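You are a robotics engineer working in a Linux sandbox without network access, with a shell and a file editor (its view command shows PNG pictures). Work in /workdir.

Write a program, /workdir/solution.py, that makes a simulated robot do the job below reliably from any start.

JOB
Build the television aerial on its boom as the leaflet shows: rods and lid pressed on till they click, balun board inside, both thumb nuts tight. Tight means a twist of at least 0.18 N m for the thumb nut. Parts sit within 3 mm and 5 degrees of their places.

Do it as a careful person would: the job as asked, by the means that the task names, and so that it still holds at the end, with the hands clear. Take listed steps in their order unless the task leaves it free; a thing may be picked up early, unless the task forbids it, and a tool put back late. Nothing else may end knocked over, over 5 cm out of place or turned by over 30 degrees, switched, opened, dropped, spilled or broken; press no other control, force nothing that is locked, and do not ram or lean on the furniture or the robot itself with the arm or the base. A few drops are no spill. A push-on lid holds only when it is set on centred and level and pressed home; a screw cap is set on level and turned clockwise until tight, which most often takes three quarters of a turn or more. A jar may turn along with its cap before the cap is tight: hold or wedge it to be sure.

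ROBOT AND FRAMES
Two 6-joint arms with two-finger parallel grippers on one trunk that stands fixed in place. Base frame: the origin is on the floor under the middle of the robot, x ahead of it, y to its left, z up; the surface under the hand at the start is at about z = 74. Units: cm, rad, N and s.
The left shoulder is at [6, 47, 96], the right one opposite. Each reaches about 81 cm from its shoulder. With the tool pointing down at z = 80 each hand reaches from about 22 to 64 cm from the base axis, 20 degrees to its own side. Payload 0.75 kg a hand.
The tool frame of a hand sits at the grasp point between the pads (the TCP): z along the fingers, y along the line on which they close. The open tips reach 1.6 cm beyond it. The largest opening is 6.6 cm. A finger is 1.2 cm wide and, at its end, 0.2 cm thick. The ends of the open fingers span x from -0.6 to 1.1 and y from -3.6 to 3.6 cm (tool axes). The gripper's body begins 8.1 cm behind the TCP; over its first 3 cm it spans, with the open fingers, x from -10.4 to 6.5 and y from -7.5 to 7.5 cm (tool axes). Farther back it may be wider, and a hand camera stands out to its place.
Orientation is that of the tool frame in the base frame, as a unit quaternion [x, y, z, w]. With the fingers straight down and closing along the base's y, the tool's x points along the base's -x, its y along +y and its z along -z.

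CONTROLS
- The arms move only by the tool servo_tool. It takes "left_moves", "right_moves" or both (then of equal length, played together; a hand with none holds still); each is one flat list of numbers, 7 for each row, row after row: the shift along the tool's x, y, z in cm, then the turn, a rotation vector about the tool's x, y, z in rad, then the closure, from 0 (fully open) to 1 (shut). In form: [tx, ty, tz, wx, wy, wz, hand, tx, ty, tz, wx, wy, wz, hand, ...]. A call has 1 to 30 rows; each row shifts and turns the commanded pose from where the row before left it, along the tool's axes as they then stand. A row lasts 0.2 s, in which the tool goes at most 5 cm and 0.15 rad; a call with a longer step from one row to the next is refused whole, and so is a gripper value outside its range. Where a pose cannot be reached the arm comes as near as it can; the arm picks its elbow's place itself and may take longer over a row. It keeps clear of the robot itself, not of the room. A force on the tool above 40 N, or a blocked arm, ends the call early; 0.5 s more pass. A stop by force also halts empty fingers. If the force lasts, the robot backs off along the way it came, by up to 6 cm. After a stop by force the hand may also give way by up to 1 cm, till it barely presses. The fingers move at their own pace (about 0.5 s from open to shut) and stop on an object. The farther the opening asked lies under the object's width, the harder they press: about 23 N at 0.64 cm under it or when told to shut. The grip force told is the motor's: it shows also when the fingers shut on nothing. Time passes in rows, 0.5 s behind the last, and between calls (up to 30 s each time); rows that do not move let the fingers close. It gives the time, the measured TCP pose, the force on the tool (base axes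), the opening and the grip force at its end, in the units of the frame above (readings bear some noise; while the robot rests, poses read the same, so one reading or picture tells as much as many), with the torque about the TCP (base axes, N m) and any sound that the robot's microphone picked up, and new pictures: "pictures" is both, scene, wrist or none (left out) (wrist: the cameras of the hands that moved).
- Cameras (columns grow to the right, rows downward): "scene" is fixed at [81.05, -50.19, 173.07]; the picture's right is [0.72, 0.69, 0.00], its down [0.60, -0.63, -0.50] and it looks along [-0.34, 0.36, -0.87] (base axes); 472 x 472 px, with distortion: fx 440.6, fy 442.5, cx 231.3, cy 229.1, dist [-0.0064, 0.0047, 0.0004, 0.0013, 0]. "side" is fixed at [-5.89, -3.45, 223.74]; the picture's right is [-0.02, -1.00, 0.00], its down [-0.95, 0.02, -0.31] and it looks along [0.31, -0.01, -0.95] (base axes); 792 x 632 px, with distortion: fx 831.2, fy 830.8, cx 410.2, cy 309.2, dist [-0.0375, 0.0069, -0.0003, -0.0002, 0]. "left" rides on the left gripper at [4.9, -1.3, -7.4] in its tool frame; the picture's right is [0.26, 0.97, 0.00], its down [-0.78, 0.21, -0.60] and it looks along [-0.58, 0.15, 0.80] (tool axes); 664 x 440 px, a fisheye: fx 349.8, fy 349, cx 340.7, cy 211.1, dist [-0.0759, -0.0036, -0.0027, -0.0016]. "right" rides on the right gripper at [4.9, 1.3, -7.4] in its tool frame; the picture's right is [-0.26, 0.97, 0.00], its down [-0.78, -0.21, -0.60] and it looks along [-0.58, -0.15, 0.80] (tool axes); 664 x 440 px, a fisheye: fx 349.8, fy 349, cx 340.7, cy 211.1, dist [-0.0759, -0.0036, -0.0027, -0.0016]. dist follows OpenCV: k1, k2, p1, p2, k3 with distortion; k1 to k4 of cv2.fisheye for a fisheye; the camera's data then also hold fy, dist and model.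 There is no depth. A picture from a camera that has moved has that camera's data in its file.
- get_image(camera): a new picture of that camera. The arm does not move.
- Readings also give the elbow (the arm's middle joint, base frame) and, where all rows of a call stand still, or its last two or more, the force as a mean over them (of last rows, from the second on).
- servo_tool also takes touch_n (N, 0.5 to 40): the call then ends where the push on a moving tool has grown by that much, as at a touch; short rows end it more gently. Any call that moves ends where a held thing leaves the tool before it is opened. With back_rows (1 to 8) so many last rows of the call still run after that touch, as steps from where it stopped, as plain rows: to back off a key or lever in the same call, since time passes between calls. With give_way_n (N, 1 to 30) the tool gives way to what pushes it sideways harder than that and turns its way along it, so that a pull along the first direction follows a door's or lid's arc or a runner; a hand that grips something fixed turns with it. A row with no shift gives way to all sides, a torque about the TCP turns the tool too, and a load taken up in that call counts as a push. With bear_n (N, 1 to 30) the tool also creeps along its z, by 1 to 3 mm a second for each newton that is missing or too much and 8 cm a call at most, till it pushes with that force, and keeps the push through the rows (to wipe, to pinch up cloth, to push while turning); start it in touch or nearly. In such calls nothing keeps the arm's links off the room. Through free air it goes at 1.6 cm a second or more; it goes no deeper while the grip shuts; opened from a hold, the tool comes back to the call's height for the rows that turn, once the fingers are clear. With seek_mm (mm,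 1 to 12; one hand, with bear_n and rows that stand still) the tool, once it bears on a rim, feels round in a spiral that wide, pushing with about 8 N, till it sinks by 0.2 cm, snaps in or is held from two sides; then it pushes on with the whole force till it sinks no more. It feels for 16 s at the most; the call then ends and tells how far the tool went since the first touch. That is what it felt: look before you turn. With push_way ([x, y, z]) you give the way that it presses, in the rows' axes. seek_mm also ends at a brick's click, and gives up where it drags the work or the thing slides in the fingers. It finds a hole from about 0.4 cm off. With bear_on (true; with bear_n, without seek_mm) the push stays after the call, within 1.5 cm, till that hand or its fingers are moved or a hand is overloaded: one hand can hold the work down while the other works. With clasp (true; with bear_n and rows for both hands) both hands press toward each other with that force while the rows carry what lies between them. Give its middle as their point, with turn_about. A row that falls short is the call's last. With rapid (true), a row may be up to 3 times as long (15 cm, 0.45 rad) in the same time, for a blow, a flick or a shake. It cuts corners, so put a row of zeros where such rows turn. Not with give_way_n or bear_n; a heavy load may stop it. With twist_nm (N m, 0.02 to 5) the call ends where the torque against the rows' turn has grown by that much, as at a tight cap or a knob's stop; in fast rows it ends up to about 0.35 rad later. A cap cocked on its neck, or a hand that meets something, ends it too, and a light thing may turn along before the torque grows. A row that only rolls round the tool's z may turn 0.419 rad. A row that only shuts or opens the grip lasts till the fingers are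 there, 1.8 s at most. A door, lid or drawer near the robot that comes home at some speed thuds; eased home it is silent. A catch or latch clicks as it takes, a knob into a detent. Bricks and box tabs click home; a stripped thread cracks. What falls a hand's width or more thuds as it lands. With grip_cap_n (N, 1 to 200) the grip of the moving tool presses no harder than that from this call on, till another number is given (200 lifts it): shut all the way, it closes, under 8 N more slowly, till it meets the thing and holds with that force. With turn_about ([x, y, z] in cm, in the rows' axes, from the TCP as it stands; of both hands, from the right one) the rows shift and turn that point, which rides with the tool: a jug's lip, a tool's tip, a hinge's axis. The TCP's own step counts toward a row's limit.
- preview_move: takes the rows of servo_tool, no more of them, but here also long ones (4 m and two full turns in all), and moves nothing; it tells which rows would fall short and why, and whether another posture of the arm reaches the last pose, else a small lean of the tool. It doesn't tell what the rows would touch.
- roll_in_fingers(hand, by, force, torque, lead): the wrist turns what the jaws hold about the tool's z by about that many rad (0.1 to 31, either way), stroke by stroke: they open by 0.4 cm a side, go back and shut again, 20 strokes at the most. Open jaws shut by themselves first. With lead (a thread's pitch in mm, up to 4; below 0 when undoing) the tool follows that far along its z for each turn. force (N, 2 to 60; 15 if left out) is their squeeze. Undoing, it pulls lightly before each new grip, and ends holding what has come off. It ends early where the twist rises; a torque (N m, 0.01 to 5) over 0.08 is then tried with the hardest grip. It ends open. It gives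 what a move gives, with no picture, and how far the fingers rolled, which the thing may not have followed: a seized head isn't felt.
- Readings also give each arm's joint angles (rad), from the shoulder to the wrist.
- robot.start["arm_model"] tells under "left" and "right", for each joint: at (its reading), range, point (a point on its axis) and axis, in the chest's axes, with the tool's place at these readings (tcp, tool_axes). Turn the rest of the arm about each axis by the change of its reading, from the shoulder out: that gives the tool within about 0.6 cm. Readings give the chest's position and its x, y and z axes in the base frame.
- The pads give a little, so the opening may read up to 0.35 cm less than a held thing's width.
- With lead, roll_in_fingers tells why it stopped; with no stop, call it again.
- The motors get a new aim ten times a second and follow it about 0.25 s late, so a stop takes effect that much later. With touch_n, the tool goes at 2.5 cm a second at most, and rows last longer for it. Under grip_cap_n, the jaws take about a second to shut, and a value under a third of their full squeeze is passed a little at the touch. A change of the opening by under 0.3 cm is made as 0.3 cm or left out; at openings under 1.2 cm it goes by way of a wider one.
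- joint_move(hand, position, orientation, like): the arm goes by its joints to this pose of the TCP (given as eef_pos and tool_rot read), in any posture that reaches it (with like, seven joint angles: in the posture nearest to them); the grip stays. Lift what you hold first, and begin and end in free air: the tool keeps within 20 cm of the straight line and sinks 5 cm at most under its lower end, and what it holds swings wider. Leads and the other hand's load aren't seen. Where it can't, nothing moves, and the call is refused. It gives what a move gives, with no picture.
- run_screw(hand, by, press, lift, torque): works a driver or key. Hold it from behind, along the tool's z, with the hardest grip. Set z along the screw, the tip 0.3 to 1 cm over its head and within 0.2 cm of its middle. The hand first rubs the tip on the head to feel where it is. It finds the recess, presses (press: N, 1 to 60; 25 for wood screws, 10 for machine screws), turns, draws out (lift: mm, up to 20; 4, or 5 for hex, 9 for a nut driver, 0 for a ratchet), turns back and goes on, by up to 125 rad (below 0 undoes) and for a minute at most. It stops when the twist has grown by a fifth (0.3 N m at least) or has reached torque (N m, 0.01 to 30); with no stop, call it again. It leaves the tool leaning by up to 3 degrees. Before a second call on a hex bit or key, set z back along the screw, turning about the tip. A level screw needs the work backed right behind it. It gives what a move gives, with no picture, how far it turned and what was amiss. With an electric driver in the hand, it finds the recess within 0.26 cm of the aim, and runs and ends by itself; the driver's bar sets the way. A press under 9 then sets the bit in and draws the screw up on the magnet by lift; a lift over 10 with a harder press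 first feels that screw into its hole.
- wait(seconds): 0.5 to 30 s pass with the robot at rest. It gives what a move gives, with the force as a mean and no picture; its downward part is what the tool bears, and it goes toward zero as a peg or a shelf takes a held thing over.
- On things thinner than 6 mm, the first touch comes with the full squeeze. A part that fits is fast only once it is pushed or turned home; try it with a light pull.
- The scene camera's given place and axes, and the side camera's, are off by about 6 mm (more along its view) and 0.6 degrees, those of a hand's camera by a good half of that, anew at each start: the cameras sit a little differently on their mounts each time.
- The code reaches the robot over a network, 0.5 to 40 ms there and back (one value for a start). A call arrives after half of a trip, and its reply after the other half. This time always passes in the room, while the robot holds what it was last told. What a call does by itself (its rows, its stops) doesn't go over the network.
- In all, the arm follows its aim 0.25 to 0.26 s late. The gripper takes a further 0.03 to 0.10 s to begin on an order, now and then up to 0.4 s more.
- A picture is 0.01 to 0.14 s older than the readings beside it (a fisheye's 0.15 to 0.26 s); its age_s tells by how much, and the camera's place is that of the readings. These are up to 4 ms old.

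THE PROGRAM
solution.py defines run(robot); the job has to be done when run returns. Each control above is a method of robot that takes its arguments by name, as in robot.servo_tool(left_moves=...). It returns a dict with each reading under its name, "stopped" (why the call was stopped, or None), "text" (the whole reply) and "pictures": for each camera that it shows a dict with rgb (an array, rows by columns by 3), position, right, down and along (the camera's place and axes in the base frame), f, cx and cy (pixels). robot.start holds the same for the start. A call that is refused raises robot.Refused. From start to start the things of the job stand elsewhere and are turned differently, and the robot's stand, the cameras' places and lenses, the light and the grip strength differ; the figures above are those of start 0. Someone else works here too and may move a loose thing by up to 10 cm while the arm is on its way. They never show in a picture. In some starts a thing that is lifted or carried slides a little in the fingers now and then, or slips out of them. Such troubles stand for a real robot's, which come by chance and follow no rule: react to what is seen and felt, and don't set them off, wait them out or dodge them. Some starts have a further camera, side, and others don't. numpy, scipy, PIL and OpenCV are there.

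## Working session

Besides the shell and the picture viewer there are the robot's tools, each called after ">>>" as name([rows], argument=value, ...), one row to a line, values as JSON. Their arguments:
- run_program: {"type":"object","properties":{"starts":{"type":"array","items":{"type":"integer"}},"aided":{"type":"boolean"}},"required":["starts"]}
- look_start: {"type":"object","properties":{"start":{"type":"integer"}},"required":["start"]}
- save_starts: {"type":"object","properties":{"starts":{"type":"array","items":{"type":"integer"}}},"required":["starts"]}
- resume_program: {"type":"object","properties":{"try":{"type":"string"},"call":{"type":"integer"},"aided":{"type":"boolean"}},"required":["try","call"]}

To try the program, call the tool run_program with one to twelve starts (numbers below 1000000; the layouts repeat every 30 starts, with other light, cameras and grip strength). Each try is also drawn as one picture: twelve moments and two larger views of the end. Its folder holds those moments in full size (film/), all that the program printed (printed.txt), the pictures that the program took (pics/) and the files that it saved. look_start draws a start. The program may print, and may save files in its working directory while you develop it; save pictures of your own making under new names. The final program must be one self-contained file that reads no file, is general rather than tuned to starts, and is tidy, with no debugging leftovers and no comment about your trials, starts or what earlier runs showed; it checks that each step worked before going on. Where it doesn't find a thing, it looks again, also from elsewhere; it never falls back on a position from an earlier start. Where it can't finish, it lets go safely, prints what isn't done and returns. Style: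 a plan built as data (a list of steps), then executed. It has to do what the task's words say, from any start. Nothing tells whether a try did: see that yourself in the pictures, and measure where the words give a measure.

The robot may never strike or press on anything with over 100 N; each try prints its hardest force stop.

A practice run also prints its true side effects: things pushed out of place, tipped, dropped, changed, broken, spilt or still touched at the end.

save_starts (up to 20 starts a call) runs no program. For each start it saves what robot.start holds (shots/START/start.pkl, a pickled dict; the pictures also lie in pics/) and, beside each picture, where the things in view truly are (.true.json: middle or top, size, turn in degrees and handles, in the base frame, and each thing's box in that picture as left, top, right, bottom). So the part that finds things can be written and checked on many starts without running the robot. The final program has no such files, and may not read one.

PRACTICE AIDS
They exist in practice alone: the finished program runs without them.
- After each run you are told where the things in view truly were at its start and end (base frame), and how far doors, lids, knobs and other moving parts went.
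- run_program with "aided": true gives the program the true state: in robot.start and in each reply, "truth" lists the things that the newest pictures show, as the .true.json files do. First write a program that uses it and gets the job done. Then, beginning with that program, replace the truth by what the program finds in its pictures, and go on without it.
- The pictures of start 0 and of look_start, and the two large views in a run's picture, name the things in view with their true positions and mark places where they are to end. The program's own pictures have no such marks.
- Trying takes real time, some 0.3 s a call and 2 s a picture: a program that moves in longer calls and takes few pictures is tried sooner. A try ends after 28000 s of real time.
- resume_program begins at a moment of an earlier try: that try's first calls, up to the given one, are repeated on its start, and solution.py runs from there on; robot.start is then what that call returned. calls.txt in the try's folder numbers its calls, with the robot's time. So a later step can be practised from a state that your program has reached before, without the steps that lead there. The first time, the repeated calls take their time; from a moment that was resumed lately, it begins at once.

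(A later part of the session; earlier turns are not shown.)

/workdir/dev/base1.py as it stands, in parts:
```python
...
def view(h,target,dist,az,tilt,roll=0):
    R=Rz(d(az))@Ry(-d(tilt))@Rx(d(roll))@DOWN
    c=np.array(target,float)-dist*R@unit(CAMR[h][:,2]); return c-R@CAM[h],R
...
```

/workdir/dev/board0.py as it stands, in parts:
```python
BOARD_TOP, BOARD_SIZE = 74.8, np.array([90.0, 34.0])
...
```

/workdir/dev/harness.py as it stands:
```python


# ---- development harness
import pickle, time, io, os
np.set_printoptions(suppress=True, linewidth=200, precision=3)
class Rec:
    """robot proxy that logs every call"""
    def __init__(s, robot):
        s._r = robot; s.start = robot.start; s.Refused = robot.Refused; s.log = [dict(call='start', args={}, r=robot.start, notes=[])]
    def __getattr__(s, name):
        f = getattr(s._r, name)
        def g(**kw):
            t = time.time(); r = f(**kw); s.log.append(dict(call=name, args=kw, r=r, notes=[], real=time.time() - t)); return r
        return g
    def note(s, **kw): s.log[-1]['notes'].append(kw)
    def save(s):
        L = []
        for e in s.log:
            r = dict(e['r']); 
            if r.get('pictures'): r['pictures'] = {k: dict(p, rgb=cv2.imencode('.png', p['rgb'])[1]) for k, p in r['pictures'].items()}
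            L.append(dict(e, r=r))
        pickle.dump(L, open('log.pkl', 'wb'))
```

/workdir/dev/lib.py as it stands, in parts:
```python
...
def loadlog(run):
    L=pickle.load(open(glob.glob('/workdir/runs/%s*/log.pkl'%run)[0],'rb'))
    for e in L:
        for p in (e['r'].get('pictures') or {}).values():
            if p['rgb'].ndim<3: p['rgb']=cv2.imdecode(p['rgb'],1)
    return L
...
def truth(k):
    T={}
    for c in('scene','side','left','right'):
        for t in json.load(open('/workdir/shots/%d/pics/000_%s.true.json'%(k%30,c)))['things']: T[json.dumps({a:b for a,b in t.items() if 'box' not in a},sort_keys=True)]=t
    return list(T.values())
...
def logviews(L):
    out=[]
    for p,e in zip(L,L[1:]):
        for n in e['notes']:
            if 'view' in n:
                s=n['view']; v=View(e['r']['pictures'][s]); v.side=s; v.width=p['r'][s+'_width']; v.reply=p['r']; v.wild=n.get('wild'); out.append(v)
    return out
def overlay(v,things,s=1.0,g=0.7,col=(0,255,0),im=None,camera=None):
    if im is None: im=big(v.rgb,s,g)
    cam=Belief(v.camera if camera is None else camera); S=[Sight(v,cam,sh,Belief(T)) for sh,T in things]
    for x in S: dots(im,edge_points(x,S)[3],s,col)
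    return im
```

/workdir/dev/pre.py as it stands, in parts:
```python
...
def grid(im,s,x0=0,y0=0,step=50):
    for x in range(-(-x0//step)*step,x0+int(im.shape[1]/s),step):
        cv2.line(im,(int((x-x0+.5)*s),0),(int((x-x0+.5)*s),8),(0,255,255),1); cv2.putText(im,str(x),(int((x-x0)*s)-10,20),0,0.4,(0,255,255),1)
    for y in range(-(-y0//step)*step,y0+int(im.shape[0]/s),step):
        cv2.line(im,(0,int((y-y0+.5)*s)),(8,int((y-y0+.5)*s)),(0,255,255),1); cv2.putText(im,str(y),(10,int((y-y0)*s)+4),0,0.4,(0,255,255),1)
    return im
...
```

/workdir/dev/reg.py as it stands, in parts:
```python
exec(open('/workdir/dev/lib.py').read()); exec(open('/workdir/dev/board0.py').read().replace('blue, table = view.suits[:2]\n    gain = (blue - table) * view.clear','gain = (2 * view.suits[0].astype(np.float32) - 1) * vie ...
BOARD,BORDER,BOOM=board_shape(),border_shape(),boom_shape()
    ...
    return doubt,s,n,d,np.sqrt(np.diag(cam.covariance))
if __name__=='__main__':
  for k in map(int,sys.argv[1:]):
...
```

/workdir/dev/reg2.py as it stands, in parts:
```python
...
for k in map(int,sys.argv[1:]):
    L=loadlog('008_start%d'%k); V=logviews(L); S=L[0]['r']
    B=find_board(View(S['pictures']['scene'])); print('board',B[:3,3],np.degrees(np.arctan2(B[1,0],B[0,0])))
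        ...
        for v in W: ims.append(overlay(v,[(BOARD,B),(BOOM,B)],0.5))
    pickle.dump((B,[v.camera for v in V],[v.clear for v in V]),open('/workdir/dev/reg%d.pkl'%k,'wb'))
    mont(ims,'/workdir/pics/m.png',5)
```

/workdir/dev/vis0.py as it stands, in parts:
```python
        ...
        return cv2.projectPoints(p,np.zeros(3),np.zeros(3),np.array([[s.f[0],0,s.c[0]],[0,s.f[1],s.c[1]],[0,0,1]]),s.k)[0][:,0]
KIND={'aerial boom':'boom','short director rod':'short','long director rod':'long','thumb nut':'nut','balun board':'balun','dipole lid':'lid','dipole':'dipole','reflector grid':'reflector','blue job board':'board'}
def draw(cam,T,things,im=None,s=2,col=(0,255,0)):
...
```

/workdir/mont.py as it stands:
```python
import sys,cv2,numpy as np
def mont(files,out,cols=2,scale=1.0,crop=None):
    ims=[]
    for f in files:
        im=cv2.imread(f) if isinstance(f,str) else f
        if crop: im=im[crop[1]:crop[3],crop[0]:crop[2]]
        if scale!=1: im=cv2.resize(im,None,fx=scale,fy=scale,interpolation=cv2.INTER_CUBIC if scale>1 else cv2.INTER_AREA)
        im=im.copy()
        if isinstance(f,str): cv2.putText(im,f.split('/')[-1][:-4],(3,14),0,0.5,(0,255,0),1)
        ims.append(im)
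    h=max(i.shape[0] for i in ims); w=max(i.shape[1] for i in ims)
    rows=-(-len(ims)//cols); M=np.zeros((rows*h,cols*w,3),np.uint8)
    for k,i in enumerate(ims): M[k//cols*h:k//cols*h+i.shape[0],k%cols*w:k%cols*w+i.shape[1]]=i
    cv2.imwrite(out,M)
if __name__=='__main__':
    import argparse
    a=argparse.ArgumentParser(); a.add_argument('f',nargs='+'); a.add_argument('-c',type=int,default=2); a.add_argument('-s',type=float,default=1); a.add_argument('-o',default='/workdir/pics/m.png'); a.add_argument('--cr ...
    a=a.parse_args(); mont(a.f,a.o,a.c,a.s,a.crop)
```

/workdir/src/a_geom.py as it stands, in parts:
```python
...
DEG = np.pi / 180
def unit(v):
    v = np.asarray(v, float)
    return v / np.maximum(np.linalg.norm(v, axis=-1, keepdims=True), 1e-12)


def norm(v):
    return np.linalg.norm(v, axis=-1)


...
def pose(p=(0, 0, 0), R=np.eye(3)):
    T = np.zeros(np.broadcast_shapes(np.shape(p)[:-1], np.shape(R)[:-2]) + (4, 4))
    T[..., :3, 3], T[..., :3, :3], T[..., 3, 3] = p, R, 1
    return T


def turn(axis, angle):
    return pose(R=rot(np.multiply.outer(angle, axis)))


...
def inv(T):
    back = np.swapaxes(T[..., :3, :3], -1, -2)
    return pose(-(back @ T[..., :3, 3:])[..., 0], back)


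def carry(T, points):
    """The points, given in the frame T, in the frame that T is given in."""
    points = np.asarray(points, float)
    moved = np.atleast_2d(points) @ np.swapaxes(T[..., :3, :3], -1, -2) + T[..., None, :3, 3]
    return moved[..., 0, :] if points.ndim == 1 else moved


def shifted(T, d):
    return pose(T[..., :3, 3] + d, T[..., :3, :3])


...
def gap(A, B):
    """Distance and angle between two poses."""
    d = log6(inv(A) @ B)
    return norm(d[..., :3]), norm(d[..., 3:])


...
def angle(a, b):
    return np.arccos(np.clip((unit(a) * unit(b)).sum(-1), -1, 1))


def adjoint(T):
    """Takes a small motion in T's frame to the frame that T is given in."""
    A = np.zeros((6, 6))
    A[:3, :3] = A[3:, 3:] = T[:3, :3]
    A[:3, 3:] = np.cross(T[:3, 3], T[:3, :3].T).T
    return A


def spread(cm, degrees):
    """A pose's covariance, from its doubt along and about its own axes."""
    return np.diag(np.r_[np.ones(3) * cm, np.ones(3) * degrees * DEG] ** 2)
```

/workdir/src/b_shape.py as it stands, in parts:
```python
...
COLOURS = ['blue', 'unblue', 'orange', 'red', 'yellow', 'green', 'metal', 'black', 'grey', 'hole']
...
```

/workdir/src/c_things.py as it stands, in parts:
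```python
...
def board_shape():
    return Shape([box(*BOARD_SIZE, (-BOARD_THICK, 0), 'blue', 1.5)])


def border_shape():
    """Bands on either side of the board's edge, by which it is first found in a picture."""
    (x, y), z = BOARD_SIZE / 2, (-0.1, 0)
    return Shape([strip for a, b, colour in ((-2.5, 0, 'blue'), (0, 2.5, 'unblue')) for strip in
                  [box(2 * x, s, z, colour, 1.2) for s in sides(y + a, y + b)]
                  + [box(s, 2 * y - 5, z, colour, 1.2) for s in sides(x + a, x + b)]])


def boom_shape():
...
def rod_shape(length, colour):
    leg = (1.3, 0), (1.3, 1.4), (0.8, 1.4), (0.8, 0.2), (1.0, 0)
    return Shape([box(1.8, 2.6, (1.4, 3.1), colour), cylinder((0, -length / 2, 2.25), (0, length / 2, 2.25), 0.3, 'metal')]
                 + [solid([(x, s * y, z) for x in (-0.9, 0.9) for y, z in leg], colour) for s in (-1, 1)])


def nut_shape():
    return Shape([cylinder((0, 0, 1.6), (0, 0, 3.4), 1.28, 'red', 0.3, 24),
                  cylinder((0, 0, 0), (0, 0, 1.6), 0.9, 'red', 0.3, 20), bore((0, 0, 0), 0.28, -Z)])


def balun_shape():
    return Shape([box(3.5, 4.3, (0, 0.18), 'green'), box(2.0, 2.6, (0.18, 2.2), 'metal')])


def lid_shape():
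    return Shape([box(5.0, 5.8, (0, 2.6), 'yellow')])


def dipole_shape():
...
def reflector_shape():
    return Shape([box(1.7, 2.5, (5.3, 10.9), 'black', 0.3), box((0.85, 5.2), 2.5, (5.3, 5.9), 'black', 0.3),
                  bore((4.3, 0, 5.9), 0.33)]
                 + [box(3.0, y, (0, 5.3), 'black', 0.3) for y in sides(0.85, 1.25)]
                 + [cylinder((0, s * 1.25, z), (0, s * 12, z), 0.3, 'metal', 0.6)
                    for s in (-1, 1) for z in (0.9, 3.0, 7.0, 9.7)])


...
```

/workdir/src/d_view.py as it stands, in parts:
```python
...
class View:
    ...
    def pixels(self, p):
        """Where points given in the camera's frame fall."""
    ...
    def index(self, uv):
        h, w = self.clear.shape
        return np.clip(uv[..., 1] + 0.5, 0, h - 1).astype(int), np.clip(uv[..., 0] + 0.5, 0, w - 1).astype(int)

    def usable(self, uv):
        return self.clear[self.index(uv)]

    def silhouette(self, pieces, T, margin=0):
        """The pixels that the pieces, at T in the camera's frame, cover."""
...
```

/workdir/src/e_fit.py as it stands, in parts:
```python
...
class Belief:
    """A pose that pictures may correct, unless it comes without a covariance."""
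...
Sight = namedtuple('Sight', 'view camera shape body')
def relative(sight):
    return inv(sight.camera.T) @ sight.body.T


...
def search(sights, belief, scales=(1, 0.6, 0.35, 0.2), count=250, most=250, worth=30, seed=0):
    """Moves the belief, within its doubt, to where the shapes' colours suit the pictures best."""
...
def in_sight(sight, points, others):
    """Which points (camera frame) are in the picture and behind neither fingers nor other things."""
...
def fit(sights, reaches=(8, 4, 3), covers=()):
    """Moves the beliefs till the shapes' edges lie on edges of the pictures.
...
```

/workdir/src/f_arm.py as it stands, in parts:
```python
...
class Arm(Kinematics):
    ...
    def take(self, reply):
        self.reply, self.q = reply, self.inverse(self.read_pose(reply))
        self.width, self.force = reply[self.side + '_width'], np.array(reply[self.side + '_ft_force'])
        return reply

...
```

```bash
cd /workdir && cat > dev/det.py <<'E'
exec(open('/workdir/dev/lib.py').read())
BOARD,BORDER,BOOM=board_shape(),border_shape(),boom_shape()
class Kind:
    def __init__(self,name,shape,downs,folds,step=7.5):
        self.name,self.shape=name,shape
        self.rests=[]
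        for down in downs:
            down=unit(down); ax=np.cross(down,-Z); T=turn(unit(ax) if norm(ax)>1e-6 else Y,angle(down,-Z))
            c=carry(T,shape.centre); self.rests.append(shifted(T,[-c[0],-c[1],-carry(T,shape.corners)[:,2].min()]))
        self.yaws=[np.arange(0,360/(folds if abs(unit(d)[2])>0.99 else 1),step)*DEG for d in downs]
        area=np.cumsum(shape.area); i=np.searchsorted(area,(np.arange(70)+0.5)/70*area[-1])
        self.core,self.core_colour=shape.face[i]-0.15*shape.normal[i],shape.face_colour[i]
KINDS=[Kind('reflector grid',reflector_shape(),[-Z],1),Kind('dipole',dipole_shape(),[-Z],1),Kind('dipole lid',lid_shape(),[-Z,X,Y],2,15),Kind('balun board',balun_shape(),[-Z,Z],2,15),
  Kind('thumb nut',nut_shape(),[-Z,Z,X],24,15),Kind('short director rod',rod_shape(12.5,'orange'),[-Z,Z,X],2),Kind('long director rod',rod_shape(14.8,'black'),[-Z,Z,X],2)]
CELL=0.4
def ground(p):
    "board frame"
    return np.where((np.abs(p[...,:2])<BOARD_SIZE/2).all(-1),0,-BOARD_THICK)
class Scan:
    def __init__(self,views,B,low,high):
        self.views,self.B=views,B
        self.grid=np.stack(np.meshgrid(np.arange(low[0],high[0],CELL),np.arange(low[1],high[1],CELL),[0.0],indexing='ij'),-1)[:,:,0]
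        self.grid[...,2]=ground(self.grid); self.index={}
    def layer(self,colour,level,masks):
        if level not in self.index:
            p=(self.grid+level*CELL*Z).reshape(-1,3)
            self.index[level]=[np.ravel_multi_index(v.index(v.pixels(carry(inv(v.camera)@self.B,p))),v.clear.shape) for v in self.views]
        seen=[m.take(i) for m,i in zip(masks,self.index[level])]
        gain=sum(s*(2*v.suits[colour].take(i).astype(np.float32)-1) for v,s,i in zip(self.views,seen,self.index[level]))
        return (gain/(sum(seen)+0.3)).reshape(self.grid.shape[:2]).astype(np.float32)
    def candidates(self,kind,masks,places,each):
        pad=int(kind.shape.radius/CELL)+2; n,m=self.grid.shape[:2]; layers={}; scores=[]; poses=[]
        for rest,yaws in zip(kind.rests,kind.yaws):
            for T in turn(Z,yaws)@rest:
                total=np.zeros((n,m),np.float32)
                for (i,j,k),c in zip(np.round(carry(T,kind.core)/CELL).astype(int).tolist(),kind.core_colour):
                    if (c,k) not in layers: layers[c,k]=np.pad(self.layer(c,k,masks),pad)
                    total+=layers[c,k][pad+i:pad+i+n,pad+j:pad+j+m]
                scores.append(total/len(kind.core)); poses.append(T)
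        scores=np.array(scores); best=scores.max(0); out=[]; poses=np.array(poses)
        for _ in range(places):
            at=np.unravel_index(best.argmax(),best.shape)
            if best[at]<0.05: break
            near=norm(self.grid[...,:2]-self.grid[at][:2])<2.0; best[near]=-1
            local=scores[:,near]; top=local.max(1); group=[]
            for _ in range(each):
                k=top.argmax()
                if top[k]<-0.5 or top[k]<scores[:,at[0],at[1]].max()-0.3: break
                group.append((top[k],self.B@shifted(poses[k],self.grid[near][local[k].argmax()])))
                top[gap(poses,poses[k])[1]<25*DEG]=-1
            out.append(group)
        return out
def refine(kind,T,views,B,known):
    c=carry(inv(B)@T,kind.shape.corners); h=ground(c); flat=h.min()==h.max()
    A=adjoint(inv(T)@pose(carry(T,kind.shape.centre)))
    body=Belief(T,A@(spread([.4,.4,.1],[1,1,5]) if flat else spread([.4,.4,.4],[8,8,5]))@A.T)
    near=[v for v in views if v.usable(v.pixels(carry(inv(v.camera)@T,kind.shape.face[::7]))).mean()>0.3]
    near=sorted(near,key=lambda v:norm(v.camera[:3,3]-T[:3,3]))[:4]
    if not near: return T,0,0,0
    S=[Sight(v,Belief(v.camera),kind.shape,body) for v in near]; C=[Sight(v,Belief(v.camera),sh,Belief(P)) for v in near for sh,P in known]
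    if not flat: search(S,body,count=60,most=100,worth=30)
    s,n=fit(S,(6,4,3),C)
    fill=[]
    for x in S:
        p=carry(relative(x),kind.shape.face); uv=x.view.pixels(p); ok=in_sight(x,p,C); r,cc=x.view.index(uv[ok]); fill.append(x.view.suits[kind.shape.face_colour[ok],r,cc].astype(float))
    return body.T,s@n/max(n.sum(),1e-6),n.sum(),np.concatenate(fill).mean()
def load(k):
    L=loadlog('008_start%d'%k); V=logviews(L); B,C,M=pickle.load(open('/workdir/dev/reg%d.pkl'%k,'rb'))
    for v,c,m in zip(V,C,M):
        v.camera,v.clear=c,m
        off=~v.silhouette(BOARD.pieces,inv(c)@B)&(v.rgb.min(2)>200)
        for name in('yellow','metal','grey'): v.suits[COLOURS.index(name)][off]=np.minimum(v.suits[COLOURS.index(name)][off],0.5)
    tr=truth(k); b=[t for t in tr if 'job board' in t['name']][0]; W=shifted(turn(Z,b['yaw']*DEG),b['centre']+0.4*Z)@inv(B)
    return V,B,tr,W
if __name__=='__main__':
  for k in map(int,sys.argv[1:]):
    V,B,tr,W=load(k); V=[v for v in V if not v.wild]; t0=time.time()
    scan=Scan(V,B,(-57,-29),(57,29)); known=[(BOOM,B)]; masks=[v.clear&~v.silhouette(BOOM.pieces,inv(v.camera)@B,2) for v in V]
    for kind in KINDS:
        T=[t for t in tr if t['name']==kind.name]; count=4 if 'rod' in kind.name else 2 if 'nut' in kind.name else 1; found=[]
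        for group in scan.candidates(kind,masks,count+2,4):
            R=[(sc,)+refine(kind,P,V,B,known) for sc,P in group]; R.sort(key=lambda r:-(r[2]+r[4])); sc,P,s,n,fill=R[0]
            c=carry(W@P,kind.shape.centre); t=min(T,key=lambda t:norm(c-t['centre'])); z=(W@P)[:3,2]; tilt=np.degrees(angle(z,Z)); d=z if 30<tilt<150 else (W@P)[:3,0]
            print('%-18s sc %.2f sup %.2f n %3d fill %.2f | 2nd %.2f | err'%(kind.name,sc,s,n,fill,R[1][2]+R[1][4]-s-fill if len(R)>1 else -1),(c-t['centre']).round(2),'tilt %d/%d yaw %d/%d'%(tilt,t['tilt'],np.degrees(np.arctan2(d[1],d[0])),t['yaw']))
            found.append((s+fill,P))
        for _,P in sorted(found,key=lambda f:-f[0])[:count]:
            known.append((kind.shape,P)); masks=[m&~v.silhouette(kind.shape.pieces,inv(v.camera)@P,1) for v,m in zip(V,masks)]
    print('time',time.time()-t0)
    mont([overlay(v,known[1:],1.0) for v in V[0::2]],'/workdir/pics/m.png',3)
E
export OMP_NUM_THREADS=1; python3 dev/det.py 3
```

```text
reflector grid     sc 0.73 sup 0.11 n 693 fill 0.93 | 2nd -0.06 | err [-28.5   43.76  -0.75] tilt 0/0 yaw -8/-90
reflector grid     sc 0.73 sup 0.08 n 501 fill 0.88 | 2nd -0.04 | err [-27.72  84.63  -0.74] tilt 0/0 yaw 16/-90
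reflector grid     sc 0.67 sup 0.08 n 402 fill 0.89 | 2nd -0.02 | err [-28.1   81.72  -0.76] tilt 0/0 yaw -14/-90
dipole             sc 0.87 sup 0.77 n 686 fill 0.98 | 2nd -1.00 | err [0.02 0.1  0.09] tilt 0/0 yaw 76/76
dipole             sc 0.81 sup 0.13 n 307 fill 0.97 | 2nd -0.05 | err [-28.77 -14.93  -0.79] tilt 0/0 yaw -17/76
dipole             sc 0.83 sup 0.08 n 403 fill 0.99 | 2nd -0.03 | err [-29.04  12.    -0.77] tilt 0/0 yaw 0/76
dipole lid         sc 0.54 sup 0.23 n  61 fill 0.72 | 2nd -0.09 | err [-0.15 -0.21  0.91] tilt 88/0 yaw -61/-65
dipole lid         sc 0.53 sup 0.31 n  48 fill 0.67 | 2nd -0.03 | err [ 0.69 -0.52  1.47] tilt 87/0 yaw 109/-65
dipole lid         sc 0.58 sup 0.25 n  89 fill 0.72 | 2nd -0.02 | err [0.17 0.57 1.4 ] tilt 102/0 yaw 117/-65
balun board        sc 0.20 sup 0.05 n  66 fill 0.46 | 2nd -0.01 | err [-11.38  11.31  -0.8 ] tilt 0/0 yaw 0/-140
balun board        sc 0.18 sup 0.15 n  60 fill 0.54 | 2nd -0.16 | err [-11.63 -27.77  -0.78] tilt 0/0 yaw 0/-140
balun board        sc 0.11 sup 0.05 n  14 fill 0.70 | 2nd -0.09 | err [-10.75 -14.19  -0.8 ] tilt 179/0 yaw 164/-140
thumb nut          sc 0.65 sup 0.62 n 100 fill 0.82 | 2nd -0.08 | err [-0.09  0.04 -0.  ] tilt 90/90 yaw 7/174
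thumb nut          sc 0.57 sup 0.70 n  85 fill 0.71 | 2nd -0.23 | err [-0.01 -0.02  0.03] tilt 88/90 yaw -109/39
thumb nut          sc 0.63 sup 0.63 n 100 fill 0.82 | 2nd -0.08 | err [-0.08  0.04  0.  ] tilt 90/90 yaw 7/174
short director rod sc 0.67 sup 0.79 n 238 fill 0.89 | 2nd -0.32 | err [-0.01  0.04  0.06] tilt 89/90 yaw -170/-174
short director rod sc 0.62 sup 0.84 n 212 fill 0.86 | 2nd -0.09 | err [-0.04  0.06  0.02] tilt 88/90 yaw -137/-141
short director rod sc 0.42 sup 0.79 n 175 fill 0.70 | 2nd -0.16 | err [-0.04  0.08  0.08] tilt 90/90 yaw 25/22
short director rod sc 0.31 sup 0.66 n 157 fill 0.80 | 2nd -0.33 | err [ 0.04 -0.08  0.05] tilt 79/78 yaw 127/-90
short director rod sc 0.17 sup 0.05 n  32 fill 0.30 | 2nd -0.01 | err [-14.8   12.08  -0.8 ] tilt 90/90 yaw -29/22
short director rod sc 0.15 sup 0.36 n  35 fill 0.47 | 2nd -0.38 | err [-16.21  -7.88  -0.11] tilt 0/90 yaw 0/22
long director rod  sc 0.81 sup 0.14 n 111 fill 0.97 | 2nd -0.01 | err [-34.48   6.83  -0.8 ] tilt 90/90 yaw -151/-16
long director rod  sc 0.81 sup 0.17 n 111 fill 0.97 | 2nd -0.03 | err [-34.45   6.76  -0.8 ] tilt 90/90 yaw -151/-16
long director rod  sc 0.75 sup 0.17 n 171 fill 0.94 | 2nd -0.03 | err [-31.99  10.2   -0.18] tilt 179/90 yaw -177/-16
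long director rod  sc 0.77 sup 0.83 n 197 fill 0.91 | 2nd -0.49 | err [0.13 0.01 0.06] tilt 0/0 yaw 0/0
long director rod  sc 0.75 sup 0.11 n 187 fill 0.94 | 2nd -0.03 | err [-32.58  -9.84  -0.81] tilt 89/90 yaw -168/1
long director rod  sc 0.78 sup 0.13 n  86 fill 0.98 | 2nd -0.00 | err [-36.16   4.25  -0.82] tilt 90/90 yaw 15/-16
time 3.9364535808563232
```

View /workdir/pics/m.png

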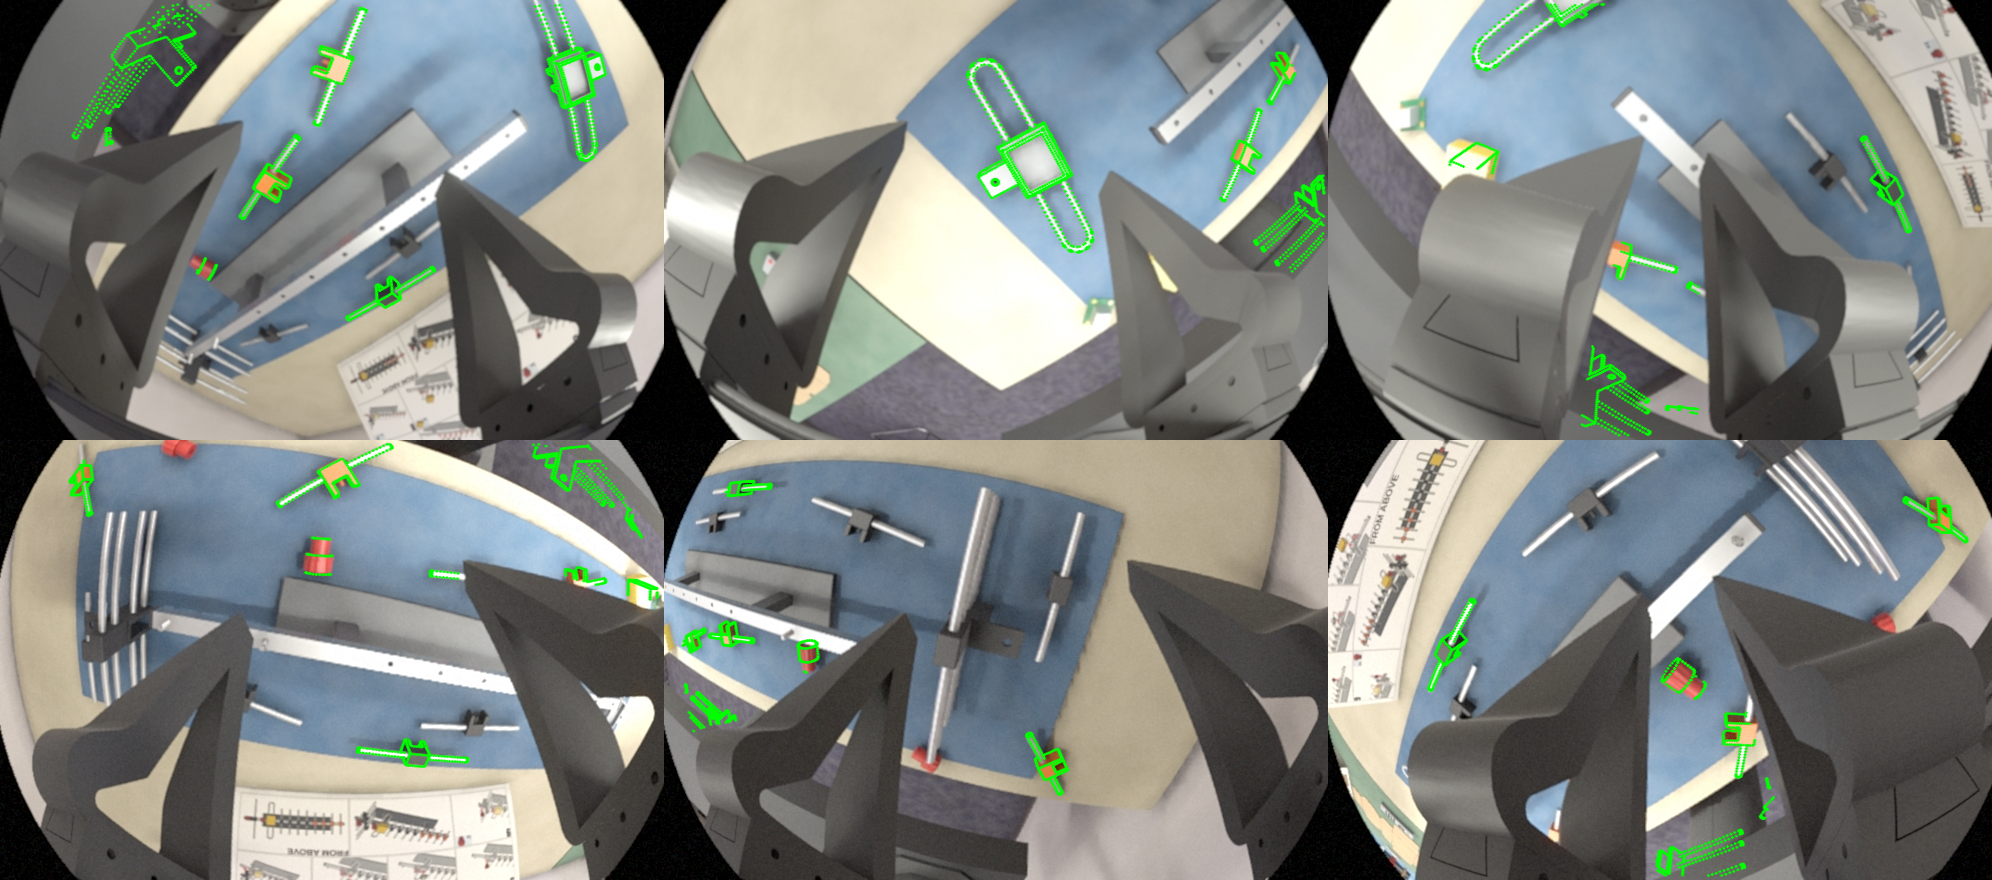

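```bash
cd /workdir && cat > /tmp/t.py <<'E'
__name__='x'; exec(open('/workdir/dev/det.py').read())
ims=[]
for k in (3,7,6,0):
    V,B,tr,W=load(k)
    for name in('dipole lid','balun board'):
        t=[t for t in tr if t['name']==name][0]; p=carry(inv(W),t['centre']); n=0
        for v in V:
            uv=v.pixels(carry(inv(v.camera),p))
            if v.usable(uv) and v.side=='left' and n<4:
                c=cv2.getRectSubPix(v.rgb,(110,110),tuple(uv.astype(float))); ims.append(big(c,2,1.0)); n+=1
        ims+=[ims[0]*0]*(4-n)
mont(ims,'/workdir/pics/m.png',8)
E
export OMP_NUM_THREADS=1; python3 /tmp/t.py
```

```text
(no output)
```

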